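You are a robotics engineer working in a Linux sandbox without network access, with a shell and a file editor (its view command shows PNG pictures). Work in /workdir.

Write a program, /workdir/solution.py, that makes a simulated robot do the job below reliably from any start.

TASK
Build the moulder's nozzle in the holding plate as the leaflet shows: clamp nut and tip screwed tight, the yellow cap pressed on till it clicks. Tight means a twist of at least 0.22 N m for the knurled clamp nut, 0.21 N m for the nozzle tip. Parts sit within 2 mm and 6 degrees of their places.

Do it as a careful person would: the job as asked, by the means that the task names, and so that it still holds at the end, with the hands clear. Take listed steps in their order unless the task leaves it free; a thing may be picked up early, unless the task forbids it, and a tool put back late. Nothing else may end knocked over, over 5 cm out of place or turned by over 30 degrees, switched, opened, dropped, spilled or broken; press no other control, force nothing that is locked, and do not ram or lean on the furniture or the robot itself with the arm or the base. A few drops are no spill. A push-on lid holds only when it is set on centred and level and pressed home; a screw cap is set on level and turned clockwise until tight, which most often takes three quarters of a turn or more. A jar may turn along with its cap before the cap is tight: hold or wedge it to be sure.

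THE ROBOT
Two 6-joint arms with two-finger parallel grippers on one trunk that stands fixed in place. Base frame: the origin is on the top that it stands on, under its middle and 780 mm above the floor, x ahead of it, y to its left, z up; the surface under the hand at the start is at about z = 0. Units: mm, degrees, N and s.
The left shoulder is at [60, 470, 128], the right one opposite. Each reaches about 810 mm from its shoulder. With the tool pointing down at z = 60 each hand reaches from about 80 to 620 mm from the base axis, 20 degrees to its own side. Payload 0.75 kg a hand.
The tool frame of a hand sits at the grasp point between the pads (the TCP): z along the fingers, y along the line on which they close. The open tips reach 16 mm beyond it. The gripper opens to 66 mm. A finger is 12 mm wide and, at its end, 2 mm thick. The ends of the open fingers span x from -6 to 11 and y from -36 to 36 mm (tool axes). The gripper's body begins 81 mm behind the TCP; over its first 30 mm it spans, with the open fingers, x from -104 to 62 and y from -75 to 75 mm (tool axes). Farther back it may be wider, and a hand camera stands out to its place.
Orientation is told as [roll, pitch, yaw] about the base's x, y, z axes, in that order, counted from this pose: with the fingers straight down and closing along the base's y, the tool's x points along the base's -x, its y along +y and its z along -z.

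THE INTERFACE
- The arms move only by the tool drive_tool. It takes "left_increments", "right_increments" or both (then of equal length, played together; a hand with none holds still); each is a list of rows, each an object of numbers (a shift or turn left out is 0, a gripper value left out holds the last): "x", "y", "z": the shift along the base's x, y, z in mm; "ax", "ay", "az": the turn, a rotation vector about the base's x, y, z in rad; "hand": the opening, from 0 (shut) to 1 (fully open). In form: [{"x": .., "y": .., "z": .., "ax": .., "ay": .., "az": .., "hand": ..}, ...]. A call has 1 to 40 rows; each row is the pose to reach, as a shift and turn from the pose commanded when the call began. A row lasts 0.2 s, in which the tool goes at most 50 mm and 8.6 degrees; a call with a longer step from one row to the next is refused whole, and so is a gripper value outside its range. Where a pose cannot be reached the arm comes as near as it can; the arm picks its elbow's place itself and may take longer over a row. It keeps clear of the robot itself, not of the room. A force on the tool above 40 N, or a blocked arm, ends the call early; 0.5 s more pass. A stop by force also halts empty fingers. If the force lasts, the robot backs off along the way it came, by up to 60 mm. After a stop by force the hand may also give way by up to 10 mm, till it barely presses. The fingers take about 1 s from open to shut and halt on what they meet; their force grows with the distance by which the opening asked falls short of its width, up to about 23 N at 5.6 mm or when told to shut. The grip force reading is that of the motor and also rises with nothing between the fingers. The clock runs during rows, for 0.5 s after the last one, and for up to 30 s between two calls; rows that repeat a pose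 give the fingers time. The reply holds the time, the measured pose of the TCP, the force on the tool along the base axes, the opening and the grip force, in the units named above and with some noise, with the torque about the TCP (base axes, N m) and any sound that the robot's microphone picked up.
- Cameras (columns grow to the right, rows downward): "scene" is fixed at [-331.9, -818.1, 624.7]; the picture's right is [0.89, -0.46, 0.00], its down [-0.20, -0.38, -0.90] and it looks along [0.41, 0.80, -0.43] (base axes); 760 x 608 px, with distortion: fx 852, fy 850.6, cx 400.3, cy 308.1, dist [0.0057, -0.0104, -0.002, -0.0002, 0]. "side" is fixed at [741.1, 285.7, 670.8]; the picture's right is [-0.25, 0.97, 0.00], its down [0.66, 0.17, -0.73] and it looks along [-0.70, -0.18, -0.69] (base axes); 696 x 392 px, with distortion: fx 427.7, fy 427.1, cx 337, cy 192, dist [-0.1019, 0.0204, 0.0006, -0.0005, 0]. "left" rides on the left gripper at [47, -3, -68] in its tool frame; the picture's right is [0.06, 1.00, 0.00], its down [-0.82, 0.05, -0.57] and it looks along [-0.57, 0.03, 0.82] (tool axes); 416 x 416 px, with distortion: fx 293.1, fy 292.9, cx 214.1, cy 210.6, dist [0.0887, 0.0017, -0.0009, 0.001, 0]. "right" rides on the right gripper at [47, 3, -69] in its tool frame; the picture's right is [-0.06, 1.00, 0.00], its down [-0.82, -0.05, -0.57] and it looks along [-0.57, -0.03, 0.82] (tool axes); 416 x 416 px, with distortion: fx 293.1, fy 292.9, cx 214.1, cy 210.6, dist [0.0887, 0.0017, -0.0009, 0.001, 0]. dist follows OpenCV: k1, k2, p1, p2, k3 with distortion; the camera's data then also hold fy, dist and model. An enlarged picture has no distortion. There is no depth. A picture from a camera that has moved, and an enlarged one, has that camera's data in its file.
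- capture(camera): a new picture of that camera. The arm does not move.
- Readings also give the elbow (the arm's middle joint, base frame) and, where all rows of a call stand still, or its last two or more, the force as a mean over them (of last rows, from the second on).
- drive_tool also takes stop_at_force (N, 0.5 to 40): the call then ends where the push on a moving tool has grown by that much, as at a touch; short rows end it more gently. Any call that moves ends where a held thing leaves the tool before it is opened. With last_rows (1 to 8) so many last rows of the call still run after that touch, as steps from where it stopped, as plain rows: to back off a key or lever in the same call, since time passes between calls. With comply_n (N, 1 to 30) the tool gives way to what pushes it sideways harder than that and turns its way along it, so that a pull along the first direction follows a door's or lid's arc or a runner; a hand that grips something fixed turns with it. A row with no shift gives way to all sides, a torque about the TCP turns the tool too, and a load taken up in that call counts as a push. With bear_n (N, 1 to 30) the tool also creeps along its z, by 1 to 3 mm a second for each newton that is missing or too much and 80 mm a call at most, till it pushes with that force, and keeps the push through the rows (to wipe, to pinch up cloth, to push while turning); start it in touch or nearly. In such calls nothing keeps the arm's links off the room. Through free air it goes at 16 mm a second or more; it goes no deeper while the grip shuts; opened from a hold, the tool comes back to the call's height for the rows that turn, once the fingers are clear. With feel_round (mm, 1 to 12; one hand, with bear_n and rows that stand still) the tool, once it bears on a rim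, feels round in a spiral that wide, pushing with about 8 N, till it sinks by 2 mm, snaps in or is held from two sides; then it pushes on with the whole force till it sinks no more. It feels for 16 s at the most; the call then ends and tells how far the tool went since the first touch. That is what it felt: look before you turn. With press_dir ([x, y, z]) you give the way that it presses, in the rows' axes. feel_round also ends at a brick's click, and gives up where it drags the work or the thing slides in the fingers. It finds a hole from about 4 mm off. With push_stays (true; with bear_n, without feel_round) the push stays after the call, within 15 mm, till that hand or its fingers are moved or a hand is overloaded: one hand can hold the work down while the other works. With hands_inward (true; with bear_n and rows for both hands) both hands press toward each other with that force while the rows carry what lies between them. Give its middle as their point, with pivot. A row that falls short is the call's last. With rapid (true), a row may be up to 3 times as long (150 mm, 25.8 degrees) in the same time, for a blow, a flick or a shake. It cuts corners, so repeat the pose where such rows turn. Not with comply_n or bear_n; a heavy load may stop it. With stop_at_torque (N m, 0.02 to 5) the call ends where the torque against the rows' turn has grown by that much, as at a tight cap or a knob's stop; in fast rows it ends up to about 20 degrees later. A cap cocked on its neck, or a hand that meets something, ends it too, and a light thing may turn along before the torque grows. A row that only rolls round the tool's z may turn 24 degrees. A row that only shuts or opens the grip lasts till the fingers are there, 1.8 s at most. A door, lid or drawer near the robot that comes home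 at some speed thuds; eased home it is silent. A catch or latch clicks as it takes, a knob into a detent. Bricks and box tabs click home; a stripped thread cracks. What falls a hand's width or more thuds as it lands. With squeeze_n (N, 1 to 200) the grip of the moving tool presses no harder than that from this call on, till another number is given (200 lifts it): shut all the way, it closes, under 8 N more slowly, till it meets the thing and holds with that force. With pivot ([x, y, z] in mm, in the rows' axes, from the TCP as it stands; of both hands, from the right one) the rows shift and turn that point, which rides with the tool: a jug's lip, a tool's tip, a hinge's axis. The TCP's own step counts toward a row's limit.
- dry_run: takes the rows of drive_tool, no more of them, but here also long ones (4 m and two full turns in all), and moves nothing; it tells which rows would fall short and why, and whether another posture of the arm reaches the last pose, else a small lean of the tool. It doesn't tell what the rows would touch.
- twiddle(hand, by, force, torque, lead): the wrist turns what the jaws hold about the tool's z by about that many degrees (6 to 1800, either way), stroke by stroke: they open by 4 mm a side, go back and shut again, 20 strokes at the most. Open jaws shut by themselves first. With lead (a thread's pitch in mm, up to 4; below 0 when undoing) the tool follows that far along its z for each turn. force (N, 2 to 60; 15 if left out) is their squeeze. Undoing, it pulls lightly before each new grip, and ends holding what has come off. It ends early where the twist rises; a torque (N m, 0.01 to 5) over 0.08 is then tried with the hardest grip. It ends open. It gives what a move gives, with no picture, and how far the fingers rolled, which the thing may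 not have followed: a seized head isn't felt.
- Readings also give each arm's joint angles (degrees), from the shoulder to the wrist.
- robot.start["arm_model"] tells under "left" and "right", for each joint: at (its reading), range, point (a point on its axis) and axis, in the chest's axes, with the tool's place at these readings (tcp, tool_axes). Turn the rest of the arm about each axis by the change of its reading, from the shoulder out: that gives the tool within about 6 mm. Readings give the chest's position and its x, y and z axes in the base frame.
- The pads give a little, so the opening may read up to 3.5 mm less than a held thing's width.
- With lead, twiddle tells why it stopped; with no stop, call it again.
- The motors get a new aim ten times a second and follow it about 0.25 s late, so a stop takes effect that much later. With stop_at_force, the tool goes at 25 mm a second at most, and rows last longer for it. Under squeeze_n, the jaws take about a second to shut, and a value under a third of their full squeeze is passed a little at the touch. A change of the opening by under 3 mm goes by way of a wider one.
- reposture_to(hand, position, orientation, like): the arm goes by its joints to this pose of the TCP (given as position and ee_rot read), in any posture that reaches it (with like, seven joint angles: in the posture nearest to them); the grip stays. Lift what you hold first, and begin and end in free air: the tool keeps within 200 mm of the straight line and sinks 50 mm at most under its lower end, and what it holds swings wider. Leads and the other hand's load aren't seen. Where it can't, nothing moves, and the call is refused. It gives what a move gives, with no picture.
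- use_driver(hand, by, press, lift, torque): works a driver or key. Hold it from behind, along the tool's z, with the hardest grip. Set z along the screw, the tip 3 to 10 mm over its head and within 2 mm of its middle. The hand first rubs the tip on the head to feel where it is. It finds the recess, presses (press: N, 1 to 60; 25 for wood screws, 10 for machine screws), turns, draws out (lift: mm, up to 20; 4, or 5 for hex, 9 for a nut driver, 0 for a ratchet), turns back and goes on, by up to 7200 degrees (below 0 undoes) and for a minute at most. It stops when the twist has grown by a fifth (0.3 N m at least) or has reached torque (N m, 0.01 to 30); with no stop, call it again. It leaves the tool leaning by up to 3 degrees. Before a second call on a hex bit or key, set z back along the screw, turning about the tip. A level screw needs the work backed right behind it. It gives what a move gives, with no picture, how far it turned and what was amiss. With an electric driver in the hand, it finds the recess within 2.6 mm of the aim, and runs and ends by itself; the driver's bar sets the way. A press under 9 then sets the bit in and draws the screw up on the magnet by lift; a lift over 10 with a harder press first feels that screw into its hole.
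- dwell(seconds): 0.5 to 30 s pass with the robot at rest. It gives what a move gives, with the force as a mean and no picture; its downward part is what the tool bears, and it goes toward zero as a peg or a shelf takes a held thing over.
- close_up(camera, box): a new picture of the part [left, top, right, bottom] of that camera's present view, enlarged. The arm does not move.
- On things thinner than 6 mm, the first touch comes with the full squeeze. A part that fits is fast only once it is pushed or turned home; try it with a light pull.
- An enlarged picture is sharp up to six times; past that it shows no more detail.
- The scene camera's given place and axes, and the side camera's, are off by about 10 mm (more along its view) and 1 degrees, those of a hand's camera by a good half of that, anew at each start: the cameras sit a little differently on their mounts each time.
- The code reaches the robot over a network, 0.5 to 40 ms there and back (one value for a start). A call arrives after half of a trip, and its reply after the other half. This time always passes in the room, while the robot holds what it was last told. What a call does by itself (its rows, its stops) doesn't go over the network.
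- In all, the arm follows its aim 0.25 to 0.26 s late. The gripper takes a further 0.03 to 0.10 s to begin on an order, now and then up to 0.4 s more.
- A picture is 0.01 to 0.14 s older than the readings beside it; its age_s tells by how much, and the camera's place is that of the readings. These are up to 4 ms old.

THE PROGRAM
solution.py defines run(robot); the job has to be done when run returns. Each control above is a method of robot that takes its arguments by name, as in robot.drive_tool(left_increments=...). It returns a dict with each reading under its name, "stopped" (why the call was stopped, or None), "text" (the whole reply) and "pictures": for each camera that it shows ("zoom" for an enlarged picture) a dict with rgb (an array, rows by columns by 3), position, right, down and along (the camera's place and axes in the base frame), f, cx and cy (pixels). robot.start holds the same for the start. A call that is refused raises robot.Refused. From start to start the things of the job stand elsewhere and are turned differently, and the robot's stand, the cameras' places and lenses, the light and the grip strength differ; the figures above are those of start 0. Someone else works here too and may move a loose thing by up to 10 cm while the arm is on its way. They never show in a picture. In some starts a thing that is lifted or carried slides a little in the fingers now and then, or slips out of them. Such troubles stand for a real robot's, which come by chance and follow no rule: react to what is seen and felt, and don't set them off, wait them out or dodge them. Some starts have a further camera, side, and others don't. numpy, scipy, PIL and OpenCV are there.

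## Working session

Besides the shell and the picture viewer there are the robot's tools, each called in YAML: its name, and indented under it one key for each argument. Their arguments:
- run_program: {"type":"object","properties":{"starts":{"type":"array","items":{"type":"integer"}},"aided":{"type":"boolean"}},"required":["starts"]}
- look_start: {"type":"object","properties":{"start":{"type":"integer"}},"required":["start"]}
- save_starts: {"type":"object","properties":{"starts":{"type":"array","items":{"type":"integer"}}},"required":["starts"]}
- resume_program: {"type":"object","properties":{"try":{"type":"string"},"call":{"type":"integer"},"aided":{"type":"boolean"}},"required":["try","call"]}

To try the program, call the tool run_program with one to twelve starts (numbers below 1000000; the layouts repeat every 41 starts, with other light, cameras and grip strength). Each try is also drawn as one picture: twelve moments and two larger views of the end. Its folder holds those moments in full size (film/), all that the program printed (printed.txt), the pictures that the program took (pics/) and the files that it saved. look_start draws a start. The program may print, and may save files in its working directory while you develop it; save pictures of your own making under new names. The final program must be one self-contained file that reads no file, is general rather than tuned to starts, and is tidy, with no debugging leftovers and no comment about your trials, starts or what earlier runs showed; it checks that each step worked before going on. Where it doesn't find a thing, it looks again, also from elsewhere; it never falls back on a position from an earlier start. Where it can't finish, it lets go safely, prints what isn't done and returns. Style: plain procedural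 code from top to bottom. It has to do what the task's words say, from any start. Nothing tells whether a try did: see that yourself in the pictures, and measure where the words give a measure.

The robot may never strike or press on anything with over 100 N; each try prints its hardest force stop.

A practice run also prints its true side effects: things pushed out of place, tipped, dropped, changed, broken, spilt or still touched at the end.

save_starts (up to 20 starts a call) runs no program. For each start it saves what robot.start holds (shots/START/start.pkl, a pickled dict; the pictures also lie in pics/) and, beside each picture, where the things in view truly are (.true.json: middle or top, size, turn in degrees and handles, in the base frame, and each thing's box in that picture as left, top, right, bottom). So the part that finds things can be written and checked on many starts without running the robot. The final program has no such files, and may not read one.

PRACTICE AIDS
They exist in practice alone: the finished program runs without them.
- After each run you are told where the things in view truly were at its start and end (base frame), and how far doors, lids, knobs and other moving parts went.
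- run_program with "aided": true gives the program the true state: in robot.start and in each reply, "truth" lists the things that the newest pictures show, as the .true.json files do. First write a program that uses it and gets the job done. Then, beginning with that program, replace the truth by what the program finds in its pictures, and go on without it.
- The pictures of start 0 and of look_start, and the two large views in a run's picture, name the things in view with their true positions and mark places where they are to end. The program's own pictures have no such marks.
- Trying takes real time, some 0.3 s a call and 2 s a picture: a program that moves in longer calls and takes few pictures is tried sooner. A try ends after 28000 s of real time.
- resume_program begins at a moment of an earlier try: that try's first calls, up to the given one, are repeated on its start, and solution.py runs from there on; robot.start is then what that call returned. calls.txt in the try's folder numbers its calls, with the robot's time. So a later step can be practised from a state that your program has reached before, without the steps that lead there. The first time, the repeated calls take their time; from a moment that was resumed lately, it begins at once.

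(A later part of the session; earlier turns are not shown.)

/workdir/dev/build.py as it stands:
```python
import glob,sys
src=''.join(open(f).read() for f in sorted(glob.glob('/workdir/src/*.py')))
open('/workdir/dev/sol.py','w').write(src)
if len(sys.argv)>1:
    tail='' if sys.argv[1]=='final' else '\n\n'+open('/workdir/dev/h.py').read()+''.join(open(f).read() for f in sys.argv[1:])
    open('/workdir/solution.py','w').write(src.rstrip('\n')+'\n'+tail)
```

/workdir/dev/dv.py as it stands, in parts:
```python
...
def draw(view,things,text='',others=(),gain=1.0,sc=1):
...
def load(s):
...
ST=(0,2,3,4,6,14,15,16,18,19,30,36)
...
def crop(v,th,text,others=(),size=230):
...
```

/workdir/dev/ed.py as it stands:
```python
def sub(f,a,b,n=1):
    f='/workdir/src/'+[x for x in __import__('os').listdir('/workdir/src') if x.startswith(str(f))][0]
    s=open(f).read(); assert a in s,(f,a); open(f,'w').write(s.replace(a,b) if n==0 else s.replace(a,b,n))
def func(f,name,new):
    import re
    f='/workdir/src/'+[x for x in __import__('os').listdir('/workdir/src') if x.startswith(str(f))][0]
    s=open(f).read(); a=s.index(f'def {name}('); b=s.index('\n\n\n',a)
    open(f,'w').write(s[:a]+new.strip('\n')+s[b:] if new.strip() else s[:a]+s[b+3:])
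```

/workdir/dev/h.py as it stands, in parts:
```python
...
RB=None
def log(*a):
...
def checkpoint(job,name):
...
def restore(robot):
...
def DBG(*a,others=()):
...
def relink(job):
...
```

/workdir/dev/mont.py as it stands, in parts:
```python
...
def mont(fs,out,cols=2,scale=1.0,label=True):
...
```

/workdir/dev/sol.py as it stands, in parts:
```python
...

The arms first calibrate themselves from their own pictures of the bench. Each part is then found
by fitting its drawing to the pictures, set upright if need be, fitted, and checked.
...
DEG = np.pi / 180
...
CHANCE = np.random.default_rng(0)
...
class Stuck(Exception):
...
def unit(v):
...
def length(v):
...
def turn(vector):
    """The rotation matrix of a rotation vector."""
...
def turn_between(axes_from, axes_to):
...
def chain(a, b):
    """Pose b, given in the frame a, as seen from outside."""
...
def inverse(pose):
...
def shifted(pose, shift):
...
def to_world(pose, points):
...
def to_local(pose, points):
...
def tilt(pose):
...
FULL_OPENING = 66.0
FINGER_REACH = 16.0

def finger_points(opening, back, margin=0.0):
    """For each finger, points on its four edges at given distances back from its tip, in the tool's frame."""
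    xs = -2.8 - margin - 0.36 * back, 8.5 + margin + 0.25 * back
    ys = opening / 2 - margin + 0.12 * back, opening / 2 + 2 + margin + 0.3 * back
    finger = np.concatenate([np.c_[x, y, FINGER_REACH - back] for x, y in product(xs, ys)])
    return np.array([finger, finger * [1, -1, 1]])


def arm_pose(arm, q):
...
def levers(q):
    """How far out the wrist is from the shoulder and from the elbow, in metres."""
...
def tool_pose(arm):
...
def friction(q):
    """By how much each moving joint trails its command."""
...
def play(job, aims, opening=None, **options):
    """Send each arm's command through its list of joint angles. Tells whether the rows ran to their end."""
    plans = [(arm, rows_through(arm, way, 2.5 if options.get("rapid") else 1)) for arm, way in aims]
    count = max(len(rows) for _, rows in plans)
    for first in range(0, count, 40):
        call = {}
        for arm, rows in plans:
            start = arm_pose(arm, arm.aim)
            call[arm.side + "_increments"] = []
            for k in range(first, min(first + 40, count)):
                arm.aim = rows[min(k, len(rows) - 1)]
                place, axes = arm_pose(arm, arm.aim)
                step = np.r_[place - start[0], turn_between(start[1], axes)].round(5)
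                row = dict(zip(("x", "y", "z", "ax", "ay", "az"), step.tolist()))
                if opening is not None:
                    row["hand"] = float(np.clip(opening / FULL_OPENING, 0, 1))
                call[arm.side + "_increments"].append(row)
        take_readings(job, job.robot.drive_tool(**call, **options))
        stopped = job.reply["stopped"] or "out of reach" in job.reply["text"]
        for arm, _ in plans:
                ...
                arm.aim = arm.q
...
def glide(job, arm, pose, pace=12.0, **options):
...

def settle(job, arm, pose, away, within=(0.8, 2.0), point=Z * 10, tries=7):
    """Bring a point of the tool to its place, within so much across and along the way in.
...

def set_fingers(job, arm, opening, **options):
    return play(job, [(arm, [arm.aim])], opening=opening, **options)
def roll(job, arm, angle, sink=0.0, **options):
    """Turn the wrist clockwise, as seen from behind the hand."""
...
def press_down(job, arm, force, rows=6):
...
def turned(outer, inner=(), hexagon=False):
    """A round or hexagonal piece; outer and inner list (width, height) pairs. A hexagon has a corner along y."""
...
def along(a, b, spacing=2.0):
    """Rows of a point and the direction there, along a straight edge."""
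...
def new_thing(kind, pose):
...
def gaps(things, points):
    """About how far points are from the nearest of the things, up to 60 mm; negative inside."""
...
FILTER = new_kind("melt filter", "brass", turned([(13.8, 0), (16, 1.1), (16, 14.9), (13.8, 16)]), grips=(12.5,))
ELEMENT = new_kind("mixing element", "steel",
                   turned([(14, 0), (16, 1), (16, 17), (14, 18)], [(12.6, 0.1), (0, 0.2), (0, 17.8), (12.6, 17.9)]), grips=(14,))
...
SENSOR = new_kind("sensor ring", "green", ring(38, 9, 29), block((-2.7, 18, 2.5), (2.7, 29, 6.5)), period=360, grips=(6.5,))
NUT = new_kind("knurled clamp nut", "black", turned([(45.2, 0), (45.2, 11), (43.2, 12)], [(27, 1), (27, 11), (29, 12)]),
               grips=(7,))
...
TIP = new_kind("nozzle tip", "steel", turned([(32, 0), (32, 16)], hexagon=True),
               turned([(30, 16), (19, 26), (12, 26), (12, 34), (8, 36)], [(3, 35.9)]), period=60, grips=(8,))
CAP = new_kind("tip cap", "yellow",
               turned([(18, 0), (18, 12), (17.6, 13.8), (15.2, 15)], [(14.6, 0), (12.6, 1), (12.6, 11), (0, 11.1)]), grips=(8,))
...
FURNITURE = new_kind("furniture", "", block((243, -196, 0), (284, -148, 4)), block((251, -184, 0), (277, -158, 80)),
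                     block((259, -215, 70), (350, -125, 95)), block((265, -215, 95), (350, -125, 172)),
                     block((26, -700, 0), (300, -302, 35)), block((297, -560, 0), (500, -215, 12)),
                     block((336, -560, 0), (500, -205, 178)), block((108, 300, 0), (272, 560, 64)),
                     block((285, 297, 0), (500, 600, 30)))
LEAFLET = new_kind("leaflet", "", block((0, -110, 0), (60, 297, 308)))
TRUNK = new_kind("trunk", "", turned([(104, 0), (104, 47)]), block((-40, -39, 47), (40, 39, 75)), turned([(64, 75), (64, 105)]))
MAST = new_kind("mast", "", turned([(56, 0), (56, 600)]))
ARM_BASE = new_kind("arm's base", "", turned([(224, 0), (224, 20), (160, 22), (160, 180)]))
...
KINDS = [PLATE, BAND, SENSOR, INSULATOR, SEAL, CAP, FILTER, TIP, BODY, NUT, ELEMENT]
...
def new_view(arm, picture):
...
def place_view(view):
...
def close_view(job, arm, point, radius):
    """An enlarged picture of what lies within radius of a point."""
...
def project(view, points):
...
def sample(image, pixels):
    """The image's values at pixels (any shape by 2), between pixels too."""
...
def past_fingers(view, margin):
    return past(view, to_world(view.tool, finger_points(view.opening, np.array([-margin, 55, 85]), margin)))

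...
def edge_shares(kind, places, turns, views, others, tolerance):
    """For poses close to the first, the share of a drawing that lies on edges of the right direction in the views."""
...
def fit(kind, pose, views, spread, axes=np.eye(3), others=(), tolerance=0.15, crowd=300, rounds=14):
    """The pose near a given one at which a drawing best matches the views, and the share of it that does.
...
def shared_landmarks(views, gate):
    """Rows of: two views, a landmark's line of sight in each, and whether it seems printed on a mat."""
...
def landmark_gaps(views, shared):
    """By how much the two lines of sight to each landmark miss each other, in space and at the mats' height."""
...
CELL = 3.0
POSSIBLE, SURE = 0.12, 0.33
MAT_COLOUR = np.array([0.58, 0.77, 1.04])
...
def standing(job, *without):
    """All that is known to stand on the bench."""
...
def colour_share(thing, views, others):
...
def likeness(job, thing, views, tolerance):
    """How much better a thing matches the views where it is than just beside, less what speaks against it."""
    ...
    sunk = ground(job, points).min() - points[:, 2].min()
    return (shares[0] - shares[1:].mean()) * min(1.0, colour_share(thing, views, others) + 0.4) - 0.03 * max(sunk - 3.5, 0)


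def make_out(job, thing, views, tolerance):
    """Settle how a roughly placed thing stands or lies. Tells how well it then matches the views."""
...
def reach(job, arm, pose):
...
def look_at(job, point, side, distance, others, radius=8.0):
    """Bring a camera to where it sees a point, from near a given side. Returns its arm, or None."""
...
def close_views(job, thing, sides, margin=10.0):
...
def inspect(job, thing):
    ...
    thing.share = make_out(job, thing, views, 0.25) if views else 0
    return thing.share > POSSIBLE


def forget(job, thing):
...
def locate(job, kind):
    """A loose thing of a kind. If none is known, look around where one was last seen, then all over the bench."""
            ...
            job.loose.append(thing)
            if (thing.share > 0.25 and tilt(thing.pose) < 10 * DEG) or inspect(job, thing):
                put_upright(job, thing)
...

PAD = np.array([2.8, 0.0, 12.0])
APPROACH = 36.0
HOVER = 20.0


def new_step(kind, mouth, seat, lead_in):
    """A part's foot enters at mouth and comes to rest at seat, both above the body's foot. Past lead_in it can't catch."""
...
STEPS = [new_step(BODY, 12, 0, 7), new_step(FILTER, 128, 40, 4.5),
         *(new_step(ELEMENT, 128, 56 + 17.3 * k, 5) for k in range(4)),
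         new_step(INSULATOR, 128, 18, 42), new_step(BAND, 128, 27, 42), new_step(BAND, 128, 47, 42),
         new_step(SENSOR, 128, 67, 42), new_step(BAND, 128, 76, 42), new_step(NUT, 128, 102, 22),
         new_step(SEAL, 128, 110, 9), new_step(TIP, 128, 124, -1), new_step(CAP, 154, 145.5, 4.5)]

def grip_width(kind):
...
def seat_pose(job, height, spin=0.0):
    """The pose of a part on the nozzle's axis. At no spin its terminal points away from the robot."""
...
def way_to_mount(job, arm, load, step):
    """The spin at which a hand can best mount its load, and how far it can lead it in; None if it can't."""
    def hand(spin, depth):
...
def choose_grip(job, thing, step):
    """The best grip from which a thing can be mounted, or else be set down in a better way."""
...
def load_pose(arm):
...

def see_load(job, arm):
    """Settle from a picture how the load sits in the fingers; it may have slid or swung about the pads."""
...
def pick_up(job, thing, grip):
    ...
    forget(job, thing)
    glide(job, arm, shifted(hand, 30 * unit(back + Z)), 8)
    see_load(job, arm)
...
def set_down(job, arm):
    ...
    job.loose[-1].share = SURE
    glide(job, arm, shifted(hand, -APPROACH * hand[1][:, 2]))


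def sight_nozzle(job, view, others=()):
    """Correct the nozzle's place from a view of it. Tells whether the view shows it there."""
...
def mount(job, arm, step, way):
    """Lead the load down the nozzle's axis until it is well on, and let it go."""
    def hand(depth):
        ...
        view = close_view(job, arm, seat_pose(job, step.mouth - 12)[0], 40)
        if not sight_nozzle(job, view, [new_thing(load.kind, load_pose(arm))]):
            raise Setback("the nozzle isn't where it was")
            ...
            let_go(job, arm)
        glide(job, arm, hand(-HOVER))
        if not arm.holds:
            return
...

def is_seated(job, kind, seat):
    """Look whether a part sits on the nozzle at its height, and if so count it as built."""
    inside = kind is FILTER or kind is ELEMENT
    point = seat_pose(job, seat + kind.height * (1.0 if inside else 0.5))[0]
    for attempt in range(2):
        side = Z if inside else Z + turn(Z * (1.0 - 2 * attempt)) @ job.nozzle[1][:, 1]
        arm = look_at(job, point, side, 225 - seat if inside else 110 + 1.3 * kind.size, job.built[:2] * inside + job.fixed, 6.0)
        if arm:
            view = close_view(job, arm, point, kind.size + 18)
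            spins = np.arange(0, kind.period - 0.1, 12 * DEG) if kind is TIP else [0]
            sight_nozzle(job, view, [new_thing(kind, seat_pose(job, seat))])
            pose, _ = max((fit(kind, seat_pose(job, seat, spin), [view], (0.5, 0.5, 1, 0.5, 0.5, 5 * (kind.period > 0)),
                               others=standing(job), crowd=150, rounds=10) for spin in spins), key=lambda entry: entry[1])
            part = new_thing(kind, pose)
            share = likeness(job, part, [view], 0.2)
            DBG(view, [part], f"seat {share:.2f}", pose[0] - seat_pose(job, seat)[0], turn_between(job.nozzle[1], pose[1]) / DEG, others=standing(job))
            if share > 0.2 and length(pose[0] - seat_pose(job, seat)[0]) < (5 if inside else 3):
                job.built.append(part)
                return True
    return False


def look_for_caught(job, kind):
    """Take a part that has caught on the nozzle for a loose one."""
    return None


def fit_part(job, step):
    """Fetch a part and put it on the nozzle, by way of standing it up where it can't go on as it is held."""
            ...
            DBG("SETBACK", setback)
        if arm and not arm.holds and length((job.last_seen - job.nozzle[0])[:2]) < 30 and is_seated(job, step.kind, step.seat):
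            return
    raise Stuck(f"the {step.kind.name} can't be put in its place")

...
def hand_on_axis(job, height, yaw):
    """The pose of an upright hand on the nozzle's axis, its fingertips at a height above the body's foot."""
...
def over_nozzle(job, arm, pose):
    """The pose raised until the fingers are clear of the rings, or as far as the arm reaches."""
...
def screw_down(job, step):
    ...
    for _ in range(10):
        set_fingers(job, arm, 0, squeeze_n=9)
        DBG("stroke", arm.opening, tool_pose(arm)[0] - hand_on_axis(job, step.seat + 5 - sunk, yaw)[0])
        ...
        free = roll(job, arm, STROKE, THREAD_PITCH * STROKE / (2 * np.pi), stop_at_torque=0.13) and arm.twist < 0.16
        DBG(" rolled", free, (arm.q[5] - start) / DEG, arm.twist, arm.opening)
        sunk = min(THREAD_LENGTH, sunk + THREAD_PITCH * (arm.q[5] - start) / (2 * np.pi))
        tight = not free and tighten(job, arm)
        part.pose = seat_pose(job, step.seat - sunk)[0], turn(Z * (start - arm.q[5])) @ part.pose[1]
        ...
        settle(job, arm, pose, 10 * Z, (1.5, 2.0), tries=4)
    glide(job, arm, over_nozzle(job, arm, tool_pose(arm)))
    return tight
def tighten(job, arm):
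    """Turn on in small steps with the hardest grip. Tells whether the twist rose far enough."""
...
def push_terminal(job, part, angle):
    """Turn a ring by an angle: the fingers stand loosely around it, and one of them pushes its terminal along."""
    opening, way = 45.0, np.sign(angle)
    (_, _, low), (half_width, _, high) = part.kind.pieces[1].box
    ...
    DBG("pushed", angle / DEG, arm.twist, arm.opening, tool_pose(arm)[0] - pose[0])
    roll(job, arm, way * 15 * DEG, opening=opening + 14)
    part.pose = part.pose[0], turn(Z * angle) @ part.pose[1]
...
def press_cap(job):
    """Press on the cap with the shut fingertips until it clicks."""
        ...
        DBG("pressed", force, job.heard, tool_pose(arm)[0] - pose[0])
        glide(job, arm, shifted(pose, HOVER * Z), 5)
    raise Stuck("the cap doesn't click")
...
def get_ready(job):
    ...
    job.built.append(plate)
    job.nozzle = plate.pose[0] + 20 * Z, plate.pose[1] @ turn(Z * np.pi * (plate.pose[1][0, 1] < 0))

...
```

```bash
cd /workdir && ls runs/020_start2/pics | sed -n '55,70p' | tr '\n' ' '; ls runs/020_start2/pics | wc -l; cat runs/020_start2/pics/$(ls runs/020_start2/pics | grep zoom.json | head -1) | tr -d ' \n' | cut -c1-500; echo; sed -n 68,72p runs/020_start2/calls.txt | cut -c1-150; cd dev; cat > r1.py <<'E'
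from dv import *
import glob
for s in range(4):
    n,t,job=pickle.load(open(sorted(glob.glob(f'../runs/020_start{s}/ck_*.pkl'))[0],'rb'))
    for a in job.arms: print(s,a.side,a.given_mount[0],a.mount[0],turn_between(a.given_mount[1],a.mount[1])/DEG,a.errors/DEG)
E
python3 r1.py
```

```text
044_right.json 044_right.png 049_zoom.json 049_zoom.png 055_zoom.json 055_zoom.png 058_zoom.json 058_zoom.png 059_zoom.json 059_zoom.png 070_zoom.json 070_zoom.png 075_zoom.json 075_zoom.png 080_zoom.json 080_zoom.png 492
{"position":[283.7,-196.6,228.3],"right":[-0.9901,-0.1409,0.0004],"down":[-0.1152,0.8114,0.5729],"along":[-0.0811,0.5672,-0.8196],"f":382.5,"cx":216.8,"cy":263.9,"age_s":0.101}

68 121.4 s close_up
69 124.5 s drive_tool
70 124.5 s close_up
71 124.5 s close_up
72 126.5 s drive_tool
0 left [ 46.88  -2.92 -68.7 ] [ 47.42   0.2  -70.67] [-0.04  0.05 -0.11] [ 0.13 -0.05  0.28 -0.65  0.55 -0.97 -0.6  -2.64]
0 right [ 46.97   3.4  -68.74] [ 44.09   5.51 -67.14] [ 0.02 -0.42 -0.2 ] [ 0.46  0.24 -0.06 -1.86  1.22 -2.56 -0.63 -0.06]
1 left [ 47.5   -2.55 -68.53] [ 44.57  -1.67 -68.76] [ 0.15 -0.17 -0.07] [ 0.02  0.63  0.28  0.54 -0.8  -0.99 -0.06 -1.18]
1 right [ 47.19   2.42 -68.72] [ 47.62   9.01 -68.19] [-0.24 -0.12  0.01] [ 0.89  0.18  0.14 -1.   -2.54  1.93  0.35  0.03]
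2 left [ 47.5   -2.97 -68.26] [ 33.44  -4.31 -59.23] [-0.19  0.71 -0.06] [-0.83 -0.38 -0.25  0.75 -1.34 -1.49 -0.82  0.97]
2 right [ 47.13   3.24 -68.67] [ 44.99   3.5  -67.17] [-0.15 -0.21 -0.05] [-0.3  -0.17 -0.14 -0.27  0.44 -0.66  0.03  0.35]
3 left [ 48.58  -2.52 -67.81] [ 32.23  -1.79 -59.14] [ 0.25  0.19 -0.14] [ 1.49 -0.39 -0.28 -1.19  2.46 -2.22  0.68 -0.52]
3 right [ 47.31   2.23 -68.64] [ 43.31  -1.87 -61.87] [ 0.88  0.12 -0.01] [ 1.03  0.16 -0.39 -0.31 -2.04 -1.11 -0.63 -0.88]
```

```bash
cd /workdir/dev; cat >> dv.py <<'E'

import glob,json,re,ast
def ck(run,s,n=None):
    fs=sorted(glob.glob(f'/workdir/runs/{run}_start{s}/ck_*.pkl'),key=lambda f:int(f.split('_')[-1][:-4]))
    f=[f for f in fs if n is None or int(f.split('_')[-1][:-4])<=n][-1 if n else 0]
    job=pickle.load(open(f,'rb'))[2]; B={k.name:k for k in KINDS+[FURNITURE,LEAFLET,TRUNK,MAST,ARM_BASE]}
    for t in job.built+job.loose+job.doubtful+job.fixed: t.kind=B[t.kind.name]
    job.needed=[B[k.name] for k in job.needed]
    return job
def pic(run,s,call):
    d=f'/workdir/runs/{run}_start{s}/'
    ns=[int(l.split()[0]) for l in open(d+'calls.txt') if l.split()[-1] in('capture','close_up')]
    fs=[f for f in sorted(glob.glob(d+'pics/*.png'),key=lambda f:int(f.split('/')[-1].split('_')[0])) if not f.split('/')[-1].startswith('000')]
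    f=fs[ns.index(call)-len(ns)]; p=json.load(open(f[:-3]+'json')); p['rgb']=np.array(Image.open(f).convert('RGB')); return p
E
cat > r1.py <<'E'
from dv import *
ims=[]
for s,call,side,op in ((2,71,0,14.5),(3,74,0,14.5),(3,99,1,14.5),(2,524,1,31.4),(1,712,1,31.4),(1,731,0,48)):
    job=ck('020',s); a=job.arms[side]; a.opening=op; v=new_view(a,pic('020',s,call))
    im=np.array(draw(v,[],f'{s} {a.side}',gain=2.2,sc=1.2))
    for u in (project(v,to_world(v.tool,finger_points(op,np.array([0,5,10,20,30.])).reshape(-1,3)))+.5)*1.2: cv2.circle(im,tuple(int(x) for x in u),2,(255,0,0),-1)
    ims.append(Image.fromarray(im))
mont(ims,'a.png',3)
E
python3 r1.py
```

```text
(no output)
```

View /workdir/dev/a.png

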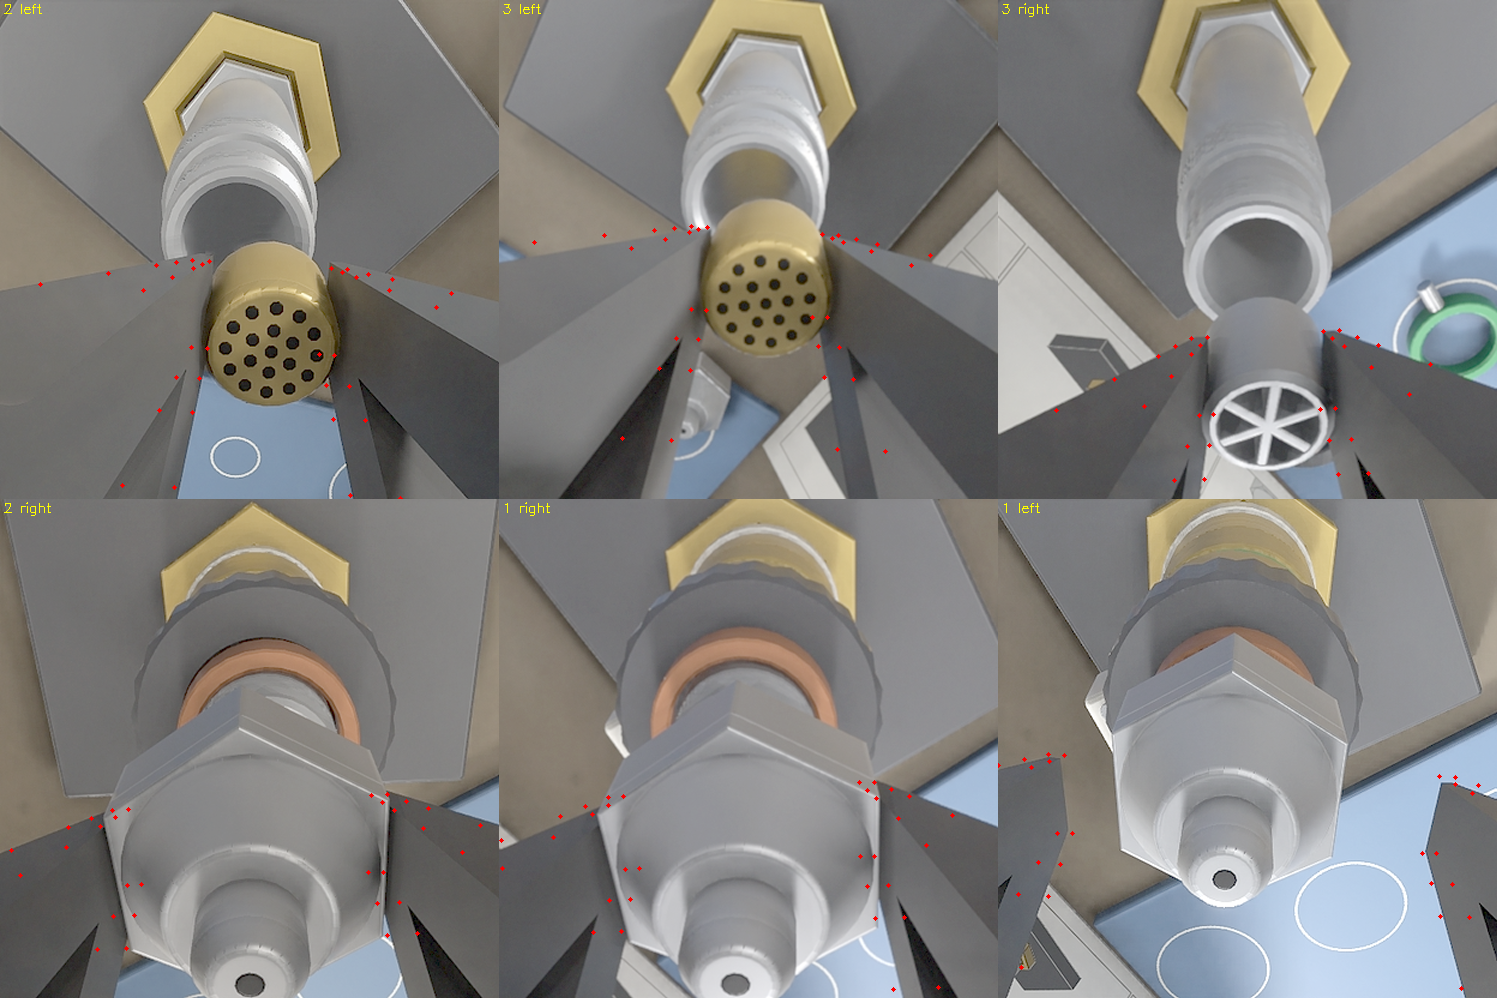

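```bash
cd /workdir/dev; cat > r2.py <<'E'
from dv import *
from copy import copy
def fingers():
    c=finger_points(66,np.array([0,18.])).reshape(2,4,2,3)
    edges=np.concatenate([along(a,b,.7) for f in c for a,b in((f[0,0],f[2,0]),f[1],f[2])])
    return SimpleNamespace(edges=edges,pieces=[],middle=Z*16,size=0,colour='')
F=fingers(); out=[];ims=[]
for s in ST:
    job,views=load(s)
    for a in job.arms:
        vs=[SimpleNamespace(**{**vars(v),'pose':a.mount,'free':np.ones_like(v.free)}) for v in views if v.arm is a]
        p,sh=fit(F,(0*Z,np.eye(3)),vs,(2,2,2,0,0,0.7),crowd=100,tolerance=.2); p2,sh2=fit(F,(0*Z,np.eye(3)),vs[::2],(2,2,2,0,0,0.7),crowd=100,tolerance=.2)
        print(s,a.side,p[0],round(turn_between(np.eye(3),p[1])[2]/DEG,2),round(sh,2),p2[0]-p[0]); out.append(p[0])
        if len(ims)<4:
            im=draw(vs[1],[(F,p)],gain=2,sc=4); 
            for y in(-36,36):
                c=project(vs[1],np.array([3,y,10.]))*4; ims.append(im.crop((c[0]-180,c[1]-180,c[0]+180,c[1]+180)))
print(np.mean(out,0),np.std(out,0)); mont(ims,'a.png',4)
E
OMP_NUM_THREADS=1 python3 r2.py
```

```text
0 left [0.63 0.16 0.16] 0.14 0.42 [-0.05  0.04  0.11]
0 right [-0.14  0.31 -1.06] -1.08 0.42 [ 0.81 -0.12 -0.05]
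2 left [ 1.39 -2.93 -2.42] -0.29 0.45 [-0.43  1.49  3.1 ]
2 right [ 0.85 -0.12 -0.47] -0.46 0.46 [-0.04 -0.06  0.11]
3 left [-0.66 -0.02  0.43] -0.02 0.47 [-0.   -0.02 -0.02]
3 right [ 0.57 -0.15 -0.02] 0.6 0.43 [ 0.04 -0.01  0.01]
4 left [ 1.4  -0.06  1.26] 0.48 0.44 [-0.02 -0.02 -0.08]
4 right [-0.14 -0.08  0.83] -0.47 0.49 [ 0.01  0.01 -0.03]
6 left [0.64 0.16 0.35] 0.14 0.4 [-1.41  0.02  0.05]
6 right [0.21 0.91 0.32] 1.28 0.42 [-0.76 -0.95  2.5 ]
14 left [-0.09 -0.48 -1.59] 0.4 0.39 [-0.33 -1.72  3.79]
14 right [ 1.37  0.22 -0.57] 0.09 0.41 [-0.01 -0.01 -0.03]
15 left [ 0.87 -0.41 -0.38] 0.44 0.44 [-1.9  -0.02  0.04]
15 right [0.61 0.44 0.82] -0.63 0.46 [ 0.09 -0.04 -0.01]
16 left [ 1.42  0.45 -1.48] 0.02 0.44 [-0.01  0.02 -0.01]
16 right [1.23 0.09 0.29] 0.63 0.41 [ 0.02  0.05 -0.05]
18 left [ 1.58  0.5  -1.02] -0.08 0.43 [-0.21 -0.05  0.25]
18 right [ 1.14  0.36 -0.94] -0.29 0.43 [-0.03  0.02  0.06]
19 left [-0.19 -0.03  1.81] 0.46 0.47 [-0.01  0.   -0.  ]
19 right [-0.24  0.12 -0.75] 1.59 0.4 [0.89 0.07 0.09]
30 left [-0.03 -0.2  -0.22] 0.27 0.44 [-0.04 -0.06  0.04]
30 right [1.15 0.48 0.09] -0.16 0.45 [ 0.    0.01 -0.  ]
36 left [-0.36 -0.02 -0.47] 0.4 0.43 [1.75 0.09 0.03]
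36 right [ 1.01  0.21 -0.96] -0.44 0.45 [-0.15 -0.04  0.14]
[ 0.59 -0.   -0.25] [0.67 0.68 0.94]
```

View /workdir/dev/a.png

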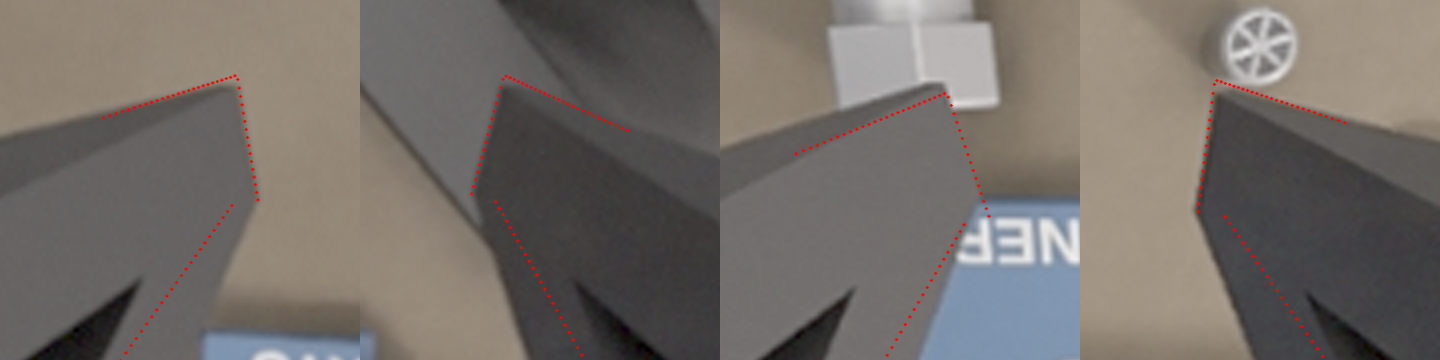

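```bash
cd /workdir/dev; cat > r2.py <<'E'
from dv import *
from scipy.optimize import minimize
cams=[]
for s in ST:
    job,views=load(s)
    for a in job.arms:
        vs=[v for v in views if v.arm is a]
        g=0
        for v in vs:
            sm=cv2.GaussianBlur(np.sqrt(v.rgb.astype(np.float32)+10),(0,0),.7); g=g+np.minimum(np.hypot(cv2.Sobel(sm,5,1,0),cv2.Sobel(sm,5,0,1)).max(-1),6)
        v=SimpleNamespace(**{**vars(vs[0]),'pose':a.mount}); cams.append((v,g/10))
t=np.linspace(.08,.92,20)[:,None]
def pts(m):
    A,B=np.array([m[0],33,16]),np.array([m[1],33,16+m[4]]); C=A+[-m[2]*14,0,-14]; D=B+[m[3]*14,0,-14]
    p=np.concatenate([a+(b-a)*t for a,b in((A,B),(A,C),(B,D))]); return np.r_[p,p*[1,-1,1]]
def sc(c,m,d): return sample(c[1],project(c[0],pts(m)@turn(Z*d[3]*DEG).T+d[:3])).mean()
def cem(f,x,s,n=150,r=10):
    for k in range(r):
        T=x+CHANCE.normal(0,1,(n,len(x)))*s; T=T[np.argsort([-f(y) for y in T])[:n//10]]; x,s=T.mean(0),.8*T.std(0)+.2*s
    return x
m=np.array([-2.8,8.5,.3,.25,0]); D=np.zeros((24,4))
for it in range(4):
    m=cem(lambda m:sum(sc(c,m,d) for c,d in zip(cams,D)),m,np.array([.7,.7,.1,.1,.5]),80,8)
    D=np.array([cem(lambda d:sc(c,m,d),np.zeros(4),np.array([1.5,1,2,.5])) for c in cams]); print(m,D.mean(0),D.std(0),np.mean([sc(c,m,d) for c,d in zip(cams,D)])); D-=D.mean(0)
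print(D.T)
E
OMP_NUM_THREADS=1 python3 r2.py
```

```text
[-1.85  8.4   0.19  0.36  0.03] [0.14 0.13 0.04 0.09] [0.51 0.31 1.12 0.35] 5.291163
[-1.69  8.55  0.18  0.35  0.21] [0.01 0.12 0.01 0.08] [0.53 0.31 1.13 0.34] 5.3045726
[-1.68  8.49  0.18  0.35  0.24] [ 0.    0.12 -0.    0.08] [0.52 0.31 1.13 0.35] 5.3042326
[-1.71  8.48  0.18  0.35  0.27] [ 0.01  0.13 -0.    0.08] [0.52 0.31 1.13 0.35] 5.304725
[[-0.04 -0.11 -0.44  0.06 -1.18 -0.23  0.36 -0.75 -0.15  0.23  0.69  0.55  0.02 -0.2   0.62  0.47  0.6   0.39 -0.95 -0.17 -0.89  0.37  0.54  0.21]
 [ 0.06  0.01  0.16 -0.28 -0.1  -0.32 -0.2  -0.17  0.04  0.86 -0.59  0.05 -0.52  0.32  0.32 -0.1   0.32  0.29 -0.17  0.06 -0.36  0.36 -0.09  0.06]
 [ 0.17 -1.14  3.85 -0.42  0.02  0.06  1.44  0.35  0.36  0.37 -1.58 -0.43 -0.31  0.72 -1.55  0.34 -0.8  -1.    1.7  -0.7  -0.19  0.02 -0.33 -0.94]
 [-0.01  0.3  -0.32 -0.56  0.1   0.53  0.51 -0.47  0.14 -0.3   0.23 -0.01  0.44 -0.71 -0.01  0.49 -0.21 -0.31  0.35  0.04  0.05 -0.27  0.33 -0.33]]
```

```bash
cd /workdir/dev && python3 - <<'E'
from ed import *
func(10,'finger_points','''
def finger_points(opening, back, margin=0.0):
    """For each finger, points on its four edges at given distances back from its tip, in the tool's frame."""
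    xs = -1.7 - margin - np.interp(back, (0, 18, 70), (0, 3.2, 24)), 8.5 + margin + np.interp(back, (0, 18, 70), (0, 6.3, 18))
    ys = opening / 2 - margin + np.interp(back, (18, 90), (0, 9)), opening / 2 + 2 + margin + 0.3 * back
    finger = np.concatenate([np.c_[x, y, FINGER_REACH - back] for x, y in product(xs, ys)])
    return np.array([finger, finger * [1, -1, 1]])
''')
sub(25,"np.array([-margin, 55, 85])","np.array([-margin, 18, 55, 85])")
sub(60,"PAD = np.array([2.8,","PAD = np.array([3.5,")
sub(15,"turned([(45.2, 0), (45.2, 11), (43.2, 12)]","turned([(45.8, 0), (45.8, 11), (43.8, 12)]")
func(10,'set_fingers','''
def set_fingers(job, arm, opening, weight=0.0, **options):
    """Open or shut a hand. Its command goes slack meanwhile, or leans downward by a share of the friction."""
    aim = arm.q + weight * friction(arm.q) * np.r_[0, np.sign(levers(arm.q)), 0, 0, 0]
    return play(job, [(arm, [aim] * int(4 + abs(opening - arm.opening) / 12))], opening=opening, **options)
''')
sub(10,'''def settle(''','''def back_off(job, arm, pose):
    """Glide out of a touch; after a press, the command may lie deeper than it is thought to."""
    for _ in range(4):
        glide(job, arm, pose, 8)
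        if length(tool_pose(arm)[0] - pose[0]) < 8:
            break


def settle(''')
func(30,'calibrate','''
def fingertips_seen(arm, views):
    """Where an arm's camera sees the point midway between the open fingertips, in its own frame."""
    corners = finger_points(FULL_OPENING, np.array([0, 14.0])).reshape(2, 4, 2, 3)
    edges = [along(a, b, 0.7) for near, _, far, _ in corners for a, b in (near, far, (near[0], far[0]))]
    fingers = SimpleNamespace(edges=np.concatenate(edges), pieces=[], middle=FINGER_REACH * Z, size=0)
    own = [SimpleNamespace(**{**vars(view), "pose": arm.mount, "free": view.free | 1}) for view in views if view.arm is arm]
    pose, _ = max((fit(fingers, (0 * Z, np.eye(3)), own, (1.5, 1, 2.5, 0, 0, 0.4), tolerance=0.3, crowd=100) for _ in range(3)),
                  key=lambda entry: entry[1])
    return to_local(arm.mount, to_world(pose, fingers.middle))


def calibrate(job, views):
    """Find the joints' errors and the cameras' mounts from landmarks that several views share, and from the fingertips."""
    spread = np.tile(np.r_[np.array([1.5, 2, 2, 3, 2, 2, 2, 2]) * DEG, 3.5, 3.5, 9, np.full(3, 0.5 * DEG)], 2)

    def adopt(guess):
        for arm, values in zip(job.arms, (guess * spread).reshape(2, -1)):
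            arm.errors = values[:8]
            arm.mount = chain(arm.given_mount, (values[8:11], turn(values[11:])))
        for view in views:
            place_view(view)

    def misfit(guess):
        adopt(guess)
        spatial, flat = landmark_gaps(views, shared)
        tip_gaps = [20 * (to_local(arm.mount, FINGER_REACH * Z) - seen) for arm, seen in zip(job.arms, tips)]
        return np.concatenate([spatial * weight * ~printed, (flat * (weight * printed)[:, None]).ravel(), guess, *tip_gaps])

    guess, tips = np.zeros(len(spread)), []
    adopt(guess)
    for gate, scales in ((110, (20, 10, 5, 2.5)), (30, (2, 1, 0.7, 0.6))):
        shared = shared_landmarks(views, gate)
        for scale in scales:
            if scale == 0.7:
                tips = [fingertips_seen(arm, views) for arm in job.arms]
            spatial, flat = landmark_gaps(views, shared)
            printed = (shared[:, 8] > 0) & (length(flat) < 3 * scale)
            weight = 1 / np.hypot(scale, np.where(printed, length(flat), spatial))
            guess = least_squares(misfit, guess, max_nfev=4).x
            adopt(guess)
    DBG("calibrated", printed.sum(), np.median(length(flat[printed])))
    return printed.sum() > 100 and np.median(length(flat[printed])) < 1.5
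''')
E
cat >> dv.py <<'E'
sol.DBG=lambda *a,**k: print(*[x for x in a if not hasattr(x,'rgb') and not isinstance(x,list)]) if VERB[0] else None
VERB=[1]
E
python3 build.py; cat > r2.py <<'E'
from dv import *
for s in map(int,sys.argv[1:]):
    job,views=load(s)
    print(s,*[to_world(a.mount,fingertips_seen(a,views))-16*Z for a in job.arms],end=' ')
    t=time.time(); calibrate(job,views); print('  ',*[to_world(a.mount,fingertips_seen(a,views))-16*Z for a in job.arms],round(time.time()-t))
E
(OMP_NUM_THREADS=1 python3 r2.py 0 2 3 4 6 14 > a.txt & OMP_NUM_THREADS=1 python3 r2.py 15 16 18 19 30 36 > b.txt; wait); cat a.txt b.txt
```

```text
0 [0.07 0.2  0.06] [-0.02  0.16 -1.09] calibrated 688 0.3041586155047231
   [ 0.01  0.04 -0.02] [ 0.02 -0.02 -0.09] 10
2 [-0.3   0.27  4.09] [ 0.19 -0.19 -0.44] calibrated 417 0.46881919897095986
   [ 0.04  0.08 -0.05] [-0.01  0.01 -0.  ] 9
3 [-0.88  0.01  0.4 ] [-0.11 -0.17  0.07] calibrated 675 0.41476593781105303
   [-0.14 -0.03 -0.07] [-0.01  0.01  0.07] 9
4 [ 0.37 -0.06  1.45] [-0.59 -0.09  0.6 ] calibrated 438 0.35909743357827817
   [ 0.03 -0.02  0.03] [-0.   -0.06  0.23] 10
6 [0.01 0.2  0.27] [0.32 0.98 0.38] calibrated 417 0.3800891897993403
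   [ 0.    0.02 -0.  ] [0.02 0.08 0.  ] 10
14 [ 0.8  -0.48 -1.48] [ 0.69  0.19 -0.45] calibrated 581 0.3329366211108376
   [-0.05  0.02  0.09] [-0.01  0.07  0.03] 10
15 [ 0.13 -0.37 -0.24] [-0.02  0.45  0.81] calibrated 528 0.29597602051221505
   [ 0.04 -0.01  0.07] [-0.01  0.06  0.08] 10
16 [ 0.69  0.5  -1.32] [0.59 0.08 0.28] calibrated 649 0.40011541017333224
   [ 0.02  0.05 -0.03] [ 0.02  0.   -0.04] 10
18 [ 0.73  0.46 -0.8 ] [ 0.5   0.38 -0.98] calibrated 316 0.31142421432942274
   [-0.03  0.05 -0.07] [-0.03  0.06  0.12] 10
19 [-0.77 -0.06  1.67] [-0.11  0.13 -0.5 ] calibrated 587 0.3734505197691163
   [-0.    0.02  0.01] [-0.01  0.06 -0.06] 10
30 [-0.77 -0.24 -0.05] [0.46 0.49 0.07] calibrated 674 0.4055126707599474
   [ 0.01 -0.02  0.03] [ 0.03  0.05 -0.  ] 10
36 [ 0.66  0.07 -0.26] [ 0.3   0.17 -0.81] calibrated 685 0.3169427014887826
   [ 0.03 -0.    0.02] [ 0.03  0.02 -0.01] 11
```

```bash
cd /workdir/dev && python3 - <<'E'
from ed import *
sub(10,"[aim] * int(4 + abs(opening - arm.opening) / 12)","[aim, aim]")
sub(10,"if opening is not None:","if opening is not None and k == count - 1:")
sub(40,'''    return (shares[0] - shares[1:].mean()) * min(1.0, colour_share(thing, views, others) + 0.4) - 0.03 * max(sunk - 3.5, 0)
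''','''    overlap = np.mean(gaps(others, to_world(thing.pose, thing.kind.core)) < -2)
    doubt = 0.03 * max(sunk - 3.5, 0) + 0.6 * max(overlap - 0.1, 0)
    return (shares[0] - shares[1:].mean()) * min(1.0, colour_share(thing, views, others) + 0.4) - doubt
''')
sub(55,"return thing.share > POSSIBLE\n","return thing.share > LIKELY\n")
sub(55,"thing.share > 0.25 and","thing.share > LIKELY and")
sub(40,"POSSIBLE, SURE = 0.12, 0.33","POSSIBLE, LIKELY, SURE = 0.12, 0.25, 0.33")
func(70,'sight_nozzle','''
def sight_nozzle(job, view, *hiding):
    """Correct the nozzle's place from a view of its upper parts. Tells whether the view shows it there."""
    marks = job.built[:2][-1:] + [part for part in job.built[2:] if part.kind.radius > 10][-3:]
    shift = 0 * Z
    for scatter, tolerance in (2.2, 0.9), (1.0, 0.4), (0.5, 0.2), (0.25, 0.15):
        shifts = np.r_[[0 * Z, shift], shift + CHANCE.normal(0, scatter, (600, 3))]
        shares = np.array([edge_shares(part.kind, part.pose[0] + shifts, np.array([part.pose[1]] * len(shifts)), [view],
                                       [*standing(job, part), *hiding], tolerance) for part in marks])
        best = np.argmax(shares.mean(0) - 0.006 * (job.nozzle[0][2] + shifts[:, 2] - POCKET_FLOOR) ** 2)
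        shift = shifts[best]
    found = shares[:, best].max() > 0.3
    job.nozzle = shifted(job.nozzle, shift * found)
    for part in job.built:
        part.pose = shifted(part.pose, shift * found)
    DBG(view, marks, f"nozzle {view.arm.side[0]} {shares[:, best].round(1)}", shift, others=[*standing(job), *hiding])
    return found
''')
sub(60,"HOVER = 20.0\n","HOVER = 20.0\nPOCKET_FLOOR = 20.0\n")
sub(80,"plate.pose[0] + 20 * Z","plate.pose[0] + POCKET_FLOOR * Z")
func(70,'is_seated','''
def is_seated(job, kind, seat):
    """Look whether a part sits on the nozzle at its height, and if so count it as built."""
    inside = kind is FILTER or kind is ELEMENT
    part = new_thing(kind, seat_pose(job, seat))
    point = seat_pose(job, seat + kind.height * (1.0 if inside else 0.4))[0]
    for attempt in range(2):
        side = Z if inside else Z + turn(Z * (1.0 - 2 * attempt)) @ job.nozzle[1][:, 1]
        job.loose.append(part)
        arm = look_at(job, point, side, 225 - seat if inside else 110 + 1.3 * kind.size, job.built[:2] * inside + job.fixed, 6.0)
        forget(job, part)
        if not arm:
            continue
        view = close_view(job, arm, point, kind.size + 20)
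        sight_nozzle(job, view, part)
        spins = np.arange(0, 60, 12) * DEG if kind is TIP else [0]
        spread = 0.5, 0.5, 1, 0.5, 0.5, 5 * (kind.period > 0)
        part.pose, _ = max((fit(kind, seat_pose(job, seat, spin), [view], spread, others=standing(job), crowd=150, rounds=10)
                            for spin in spins), key=lambda entry: entry[1])
        line = unit(view.pose[0] - point)
        off = length(np.cross(part.pose[0] - seat_pose(job, seat)[0], line)) + 0.25 * length(part.pose[0] - seat_pose(job, seat)[0])
        DBG(view, [part], f"seat {likeness(job, part, [view], 0.2):.2f} off {off:.1f}", part.pose[0] - seat_pose(job, seat)[0], turn_between(job.nozzle[1], part.pose[1])[2] / DEG, others=standing(job))
        if likeness(job, part, [view], 0.2) > 0.22 and off < 1.9:
            part.pose = seat_pose(job, seat, turn_between(job.nozzle[1], part.pose[1])[2])
            job.built.append(part)
            return True
    return False
''')
func(70,'look_for_caught','''
def look_for_caught(job, step):
    """Look for a part that has caught on the nozzle or sits askew, and count it as loose."""
    thing = new_thing(step.kind, seat_pose(job, step.mouth - 5))
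    job.loose.append(thing)
    views = close_views(job, thing, [Z + 0.8 * Y, Z - 0.8 * Y], 35)
    forget(job, thing)
    options = [new_thing(step.kind, seat_pose(job, height)) for height in np.arange(step.mouth, step.seat - 1, -9)[:6]]
    for option in options:
        option.pose, _ = fit(step.kind, option.pose, views, (4, 4, 3, 6, 6, 0), others=standing(job), tolerance=0.5, rounds=6)
        option.share = make_out(job, option, views, 0.25)
    best = max(options, key=lambda option: option.share)
    DBG(views[0], [best], f"caught {best.share:.2f}", best.pose[0] - job.nozzle[0], tilt(best.pose) / DEG)
    job.loose += [best] * int(best.share > LIKELY)
''')
sub(70,'''        if arm and not arm.holds and length((job.last_seen - job.nozzle[0])[:2]) < 30 and is_seated(job, step.kind, step.seat):
            return
''','''        if arm and not arm.holds and on_nozzle(job, job.last_seen):
            if is_seated(job, step.kind, step.seat):
                return
            look_for_caught(job, step)
''')
sub(70,'''def see_load(''','''def on_nozzle(job, point):
    return length((point - job.nozzle[0])[:2]) < 25


def see_load(''')
sub(70,"glide(job, arm, shifted(hand, 30 * unit(back + Z)), 8)","glide(job, arm, shifted(hand, 30 * (pose[1][:, 2] if on_nozzle(job, pose[0]) else unit(back + Z))), 8)")
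sub(70,"        glide(job, arm, hand(-HOVER))\n","        back_off(job, arm, hand(-HOVER))\n")
sub(70,"    glide(job, arm, shifted(hand, -APPROACH * hand[1][:, 2]))\n","    back_off(job, arm, shifted(hand, -APPROACH * hand[1][:, 2]))\n")
sub(70,"[new_thing(load.kind, load_pose(arm))]","new_thing(load.kind, load_pose(arm))")
sub(60,"new_step(TIP, 128, 124, -1)","new_step(TIP, 128, 124, 1.5)")
sub(80,"set_fingers(job, arm, 0, squeeze_n=9)","set_fingers(job, arm, 0, weight=0.7, squeeze_n=10)")
sub(80,'''DBG(" rolled", free, (arm.q[5] - start) / DEG, arm.twist, arm.opening)''','''DBG(" rolled", free, (arm.q[5] - start) / DEG, arm.twist, arm.opening, tool_pose(arm)[0] - hand_on_axis(job, step.seat + 5 - sunk, yaw)[0])''')
sub(80,"tight = not free and tighten(job, arm)","tight = not free and arm.opening > grip_width(part.kind) - 4 and tighten(job, arm)")
sub(80,"opening, way = 45.0, np.sign(angle)","opening, way = 49.0, np.sign(angle)")
sub(80,"roll(job, arm, way * 15 * DEG, opening=opening + 14)","roll(job, arm, way * 15 * DEG)\n    set_fingers(job, arm, opening + 14)")
sub(80,"glide(job, arm, shifted(pose, HOVER * Z), 5)","back_off(job, arm, shifted(pose, HOVER * Z))")
sub(80,"glide(job, arm, over_nozzle(job, arm, tool_pose(arm)))","back_off(job, arm, over_nozzle(job, arm, tool_pose(arm)))",0)
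E
cat > t_cap.py <<'E'
def tr(name):
    return [{k:v for k,v in t.items() if k not in('box','size','name')} for t in RB.last.get('truth',[]) if t['name']==name]
def run(robot):
    job=restore(robot); relink(job); st=STEPS[-1]; job.heard=''
    job.wanted=locate(job,CAP); grip=choose_grip(job,job.wanted,st); arm=grip.arm; pick_up(job,job.wanted,grip); way=way_to_mount(job,arm,arm.holds,st); load=arm.holds
    mount(job,arm,st,way); log(is_seated(job,CAP,st.seat),tr(CAP.name),job.heard); checkpoint(job,'cap on')
    try: press_cap(job)
    except Stuck: log('no click')
    job.built.pop(); log(is_seated(job,CAP,st.seat),tr(CAP.name),job.heard)
    hand=chain(seat_pose(job,st.seat,way.spin),inverse(load.pose)); set_fingers(job,arm,36); reach(job,arm,shifted(hand,25*Z)); glide(job,arm,hand,5); settle(job,arm,hand,10*Z)
    set_fingers(job,arm,0,squeeze_n=200); press_down(job,arm,10,12); log('held press',job.heard)
    set_fingers(job,arm,36); back_off(job,arm,shifted(hand,25*Z)); job.built.pop(); log(is_seated(job,CAP,st.seat),tr(CAP.name),job.heard)
E
cd ..; python3 dev/build.py dev/t_cap.py; grep CHECKP runs/020_start3/log.txt | tail -4
```

```text
[304 561s] CHECKPOINT knurled clamp nut
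[556 990s] CHECKPOINT copper sealing ring
[583 1030s] CHECKPOINT nozzle tip
[654 1191s] CHECKPOINT tip cap
```

resume_program:
  try: "020_start3"
  call: 654
  aided: true

```text
start 3: the program ran to its end; ended at 1260 s after 38 calls; force stops 0; side effects: none; picture: runs/021_start3/film.png
truly, at the start (base frame, mm): holding plate middle [302.0, 14.0, 16.0], turned -180.0 degrees; nozzle body middle [176.0, -218.0, 72.0], turned -71.0 degrees; melt filter middle [81.0, 212.0, 8.0], turned -91.0 degrees; mixing element middle [98.0, 158.0, 9.0], turned -62.0 degrees; mixing element middle [31.0, -101.0, 9.0], turned 136.0 degrees; mixing element middle [219.0, -171.0, 17.0], turned 73.0 degrees; mixing element middle [235.0, -108.0, 17.0], turned 2.0 degrees; insulating ring middle [223.0, 172.0, 13.0], turned 125.0 degrees; heater band middle [216.0, 243.0, 18.0], turned 0.0 degrees; heater band middle [230.0, 345.0, 10.0], turned -142.0 degrees; sensor ring middle [290.0, 139.0, 13.0], turned 180.0 degrees; heater band middle [323.0, 251.0, 18.0], turned -119.0 degrees; copper sealing ring middle [302.0, -188.0, 12.0], turned -4.0 degrees; knurled clamp nut middle [360.0, 145.0, 14.0], turned -90.0 degrees; nozzle tip middle [347.0, -104.0, 26.0], turned 18.0 degrees; tip cap middle [254.0, -270.0, 16.0], turned -80.0 degrees
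truly, at the end (base frame, mm): holding plate middle [302.0, 14.0, 16.0], turned -180.0 degrees; nozzle body middle [302.0, 14.0, 84.0], turned 178.0 degrees; melt filter middle [302.0, 14.0, 68.0], turned -69.0 degrees; mixing element middle [302.0, 14.0, 137.0], turned -61.0 degrees; mixing element middle [302.0, 14.0, 120.0], turned 136.0 degrees; mixing element middle [302.0, 14.0, 102.0], turned -153.0 degrees; mixing element middle [302.0, 14.0, 85.0], turned -9.0 degrees; insulating ring middle [302.0, 14.0, 43.0], turned 16.0 degrees; heater band middle [302.0, 9.0, 106.0], turned 180.0 degrees; heater band middle [302.0, 9.0, 57.0], turned 177.0 degrees; sensor ring middle [302.0, 8.0, 92.0], turned 178.0 degrees; heater band middle [303.0, 9.0, 77.0], turned -176.0 degrees; copper sealing ring middle [302.0, 14.0, 134.0], turned -76.0 degrees; knurled clamp nut middle [302.0, 14.0, 124.0], turned -140.0 degrees; nozzle tip middle [302.0, 14.0, 156.0], turned -90.0 degrees; tip cap middle [302.0, 14.0, 172.0], turned 41.0 degrees
```

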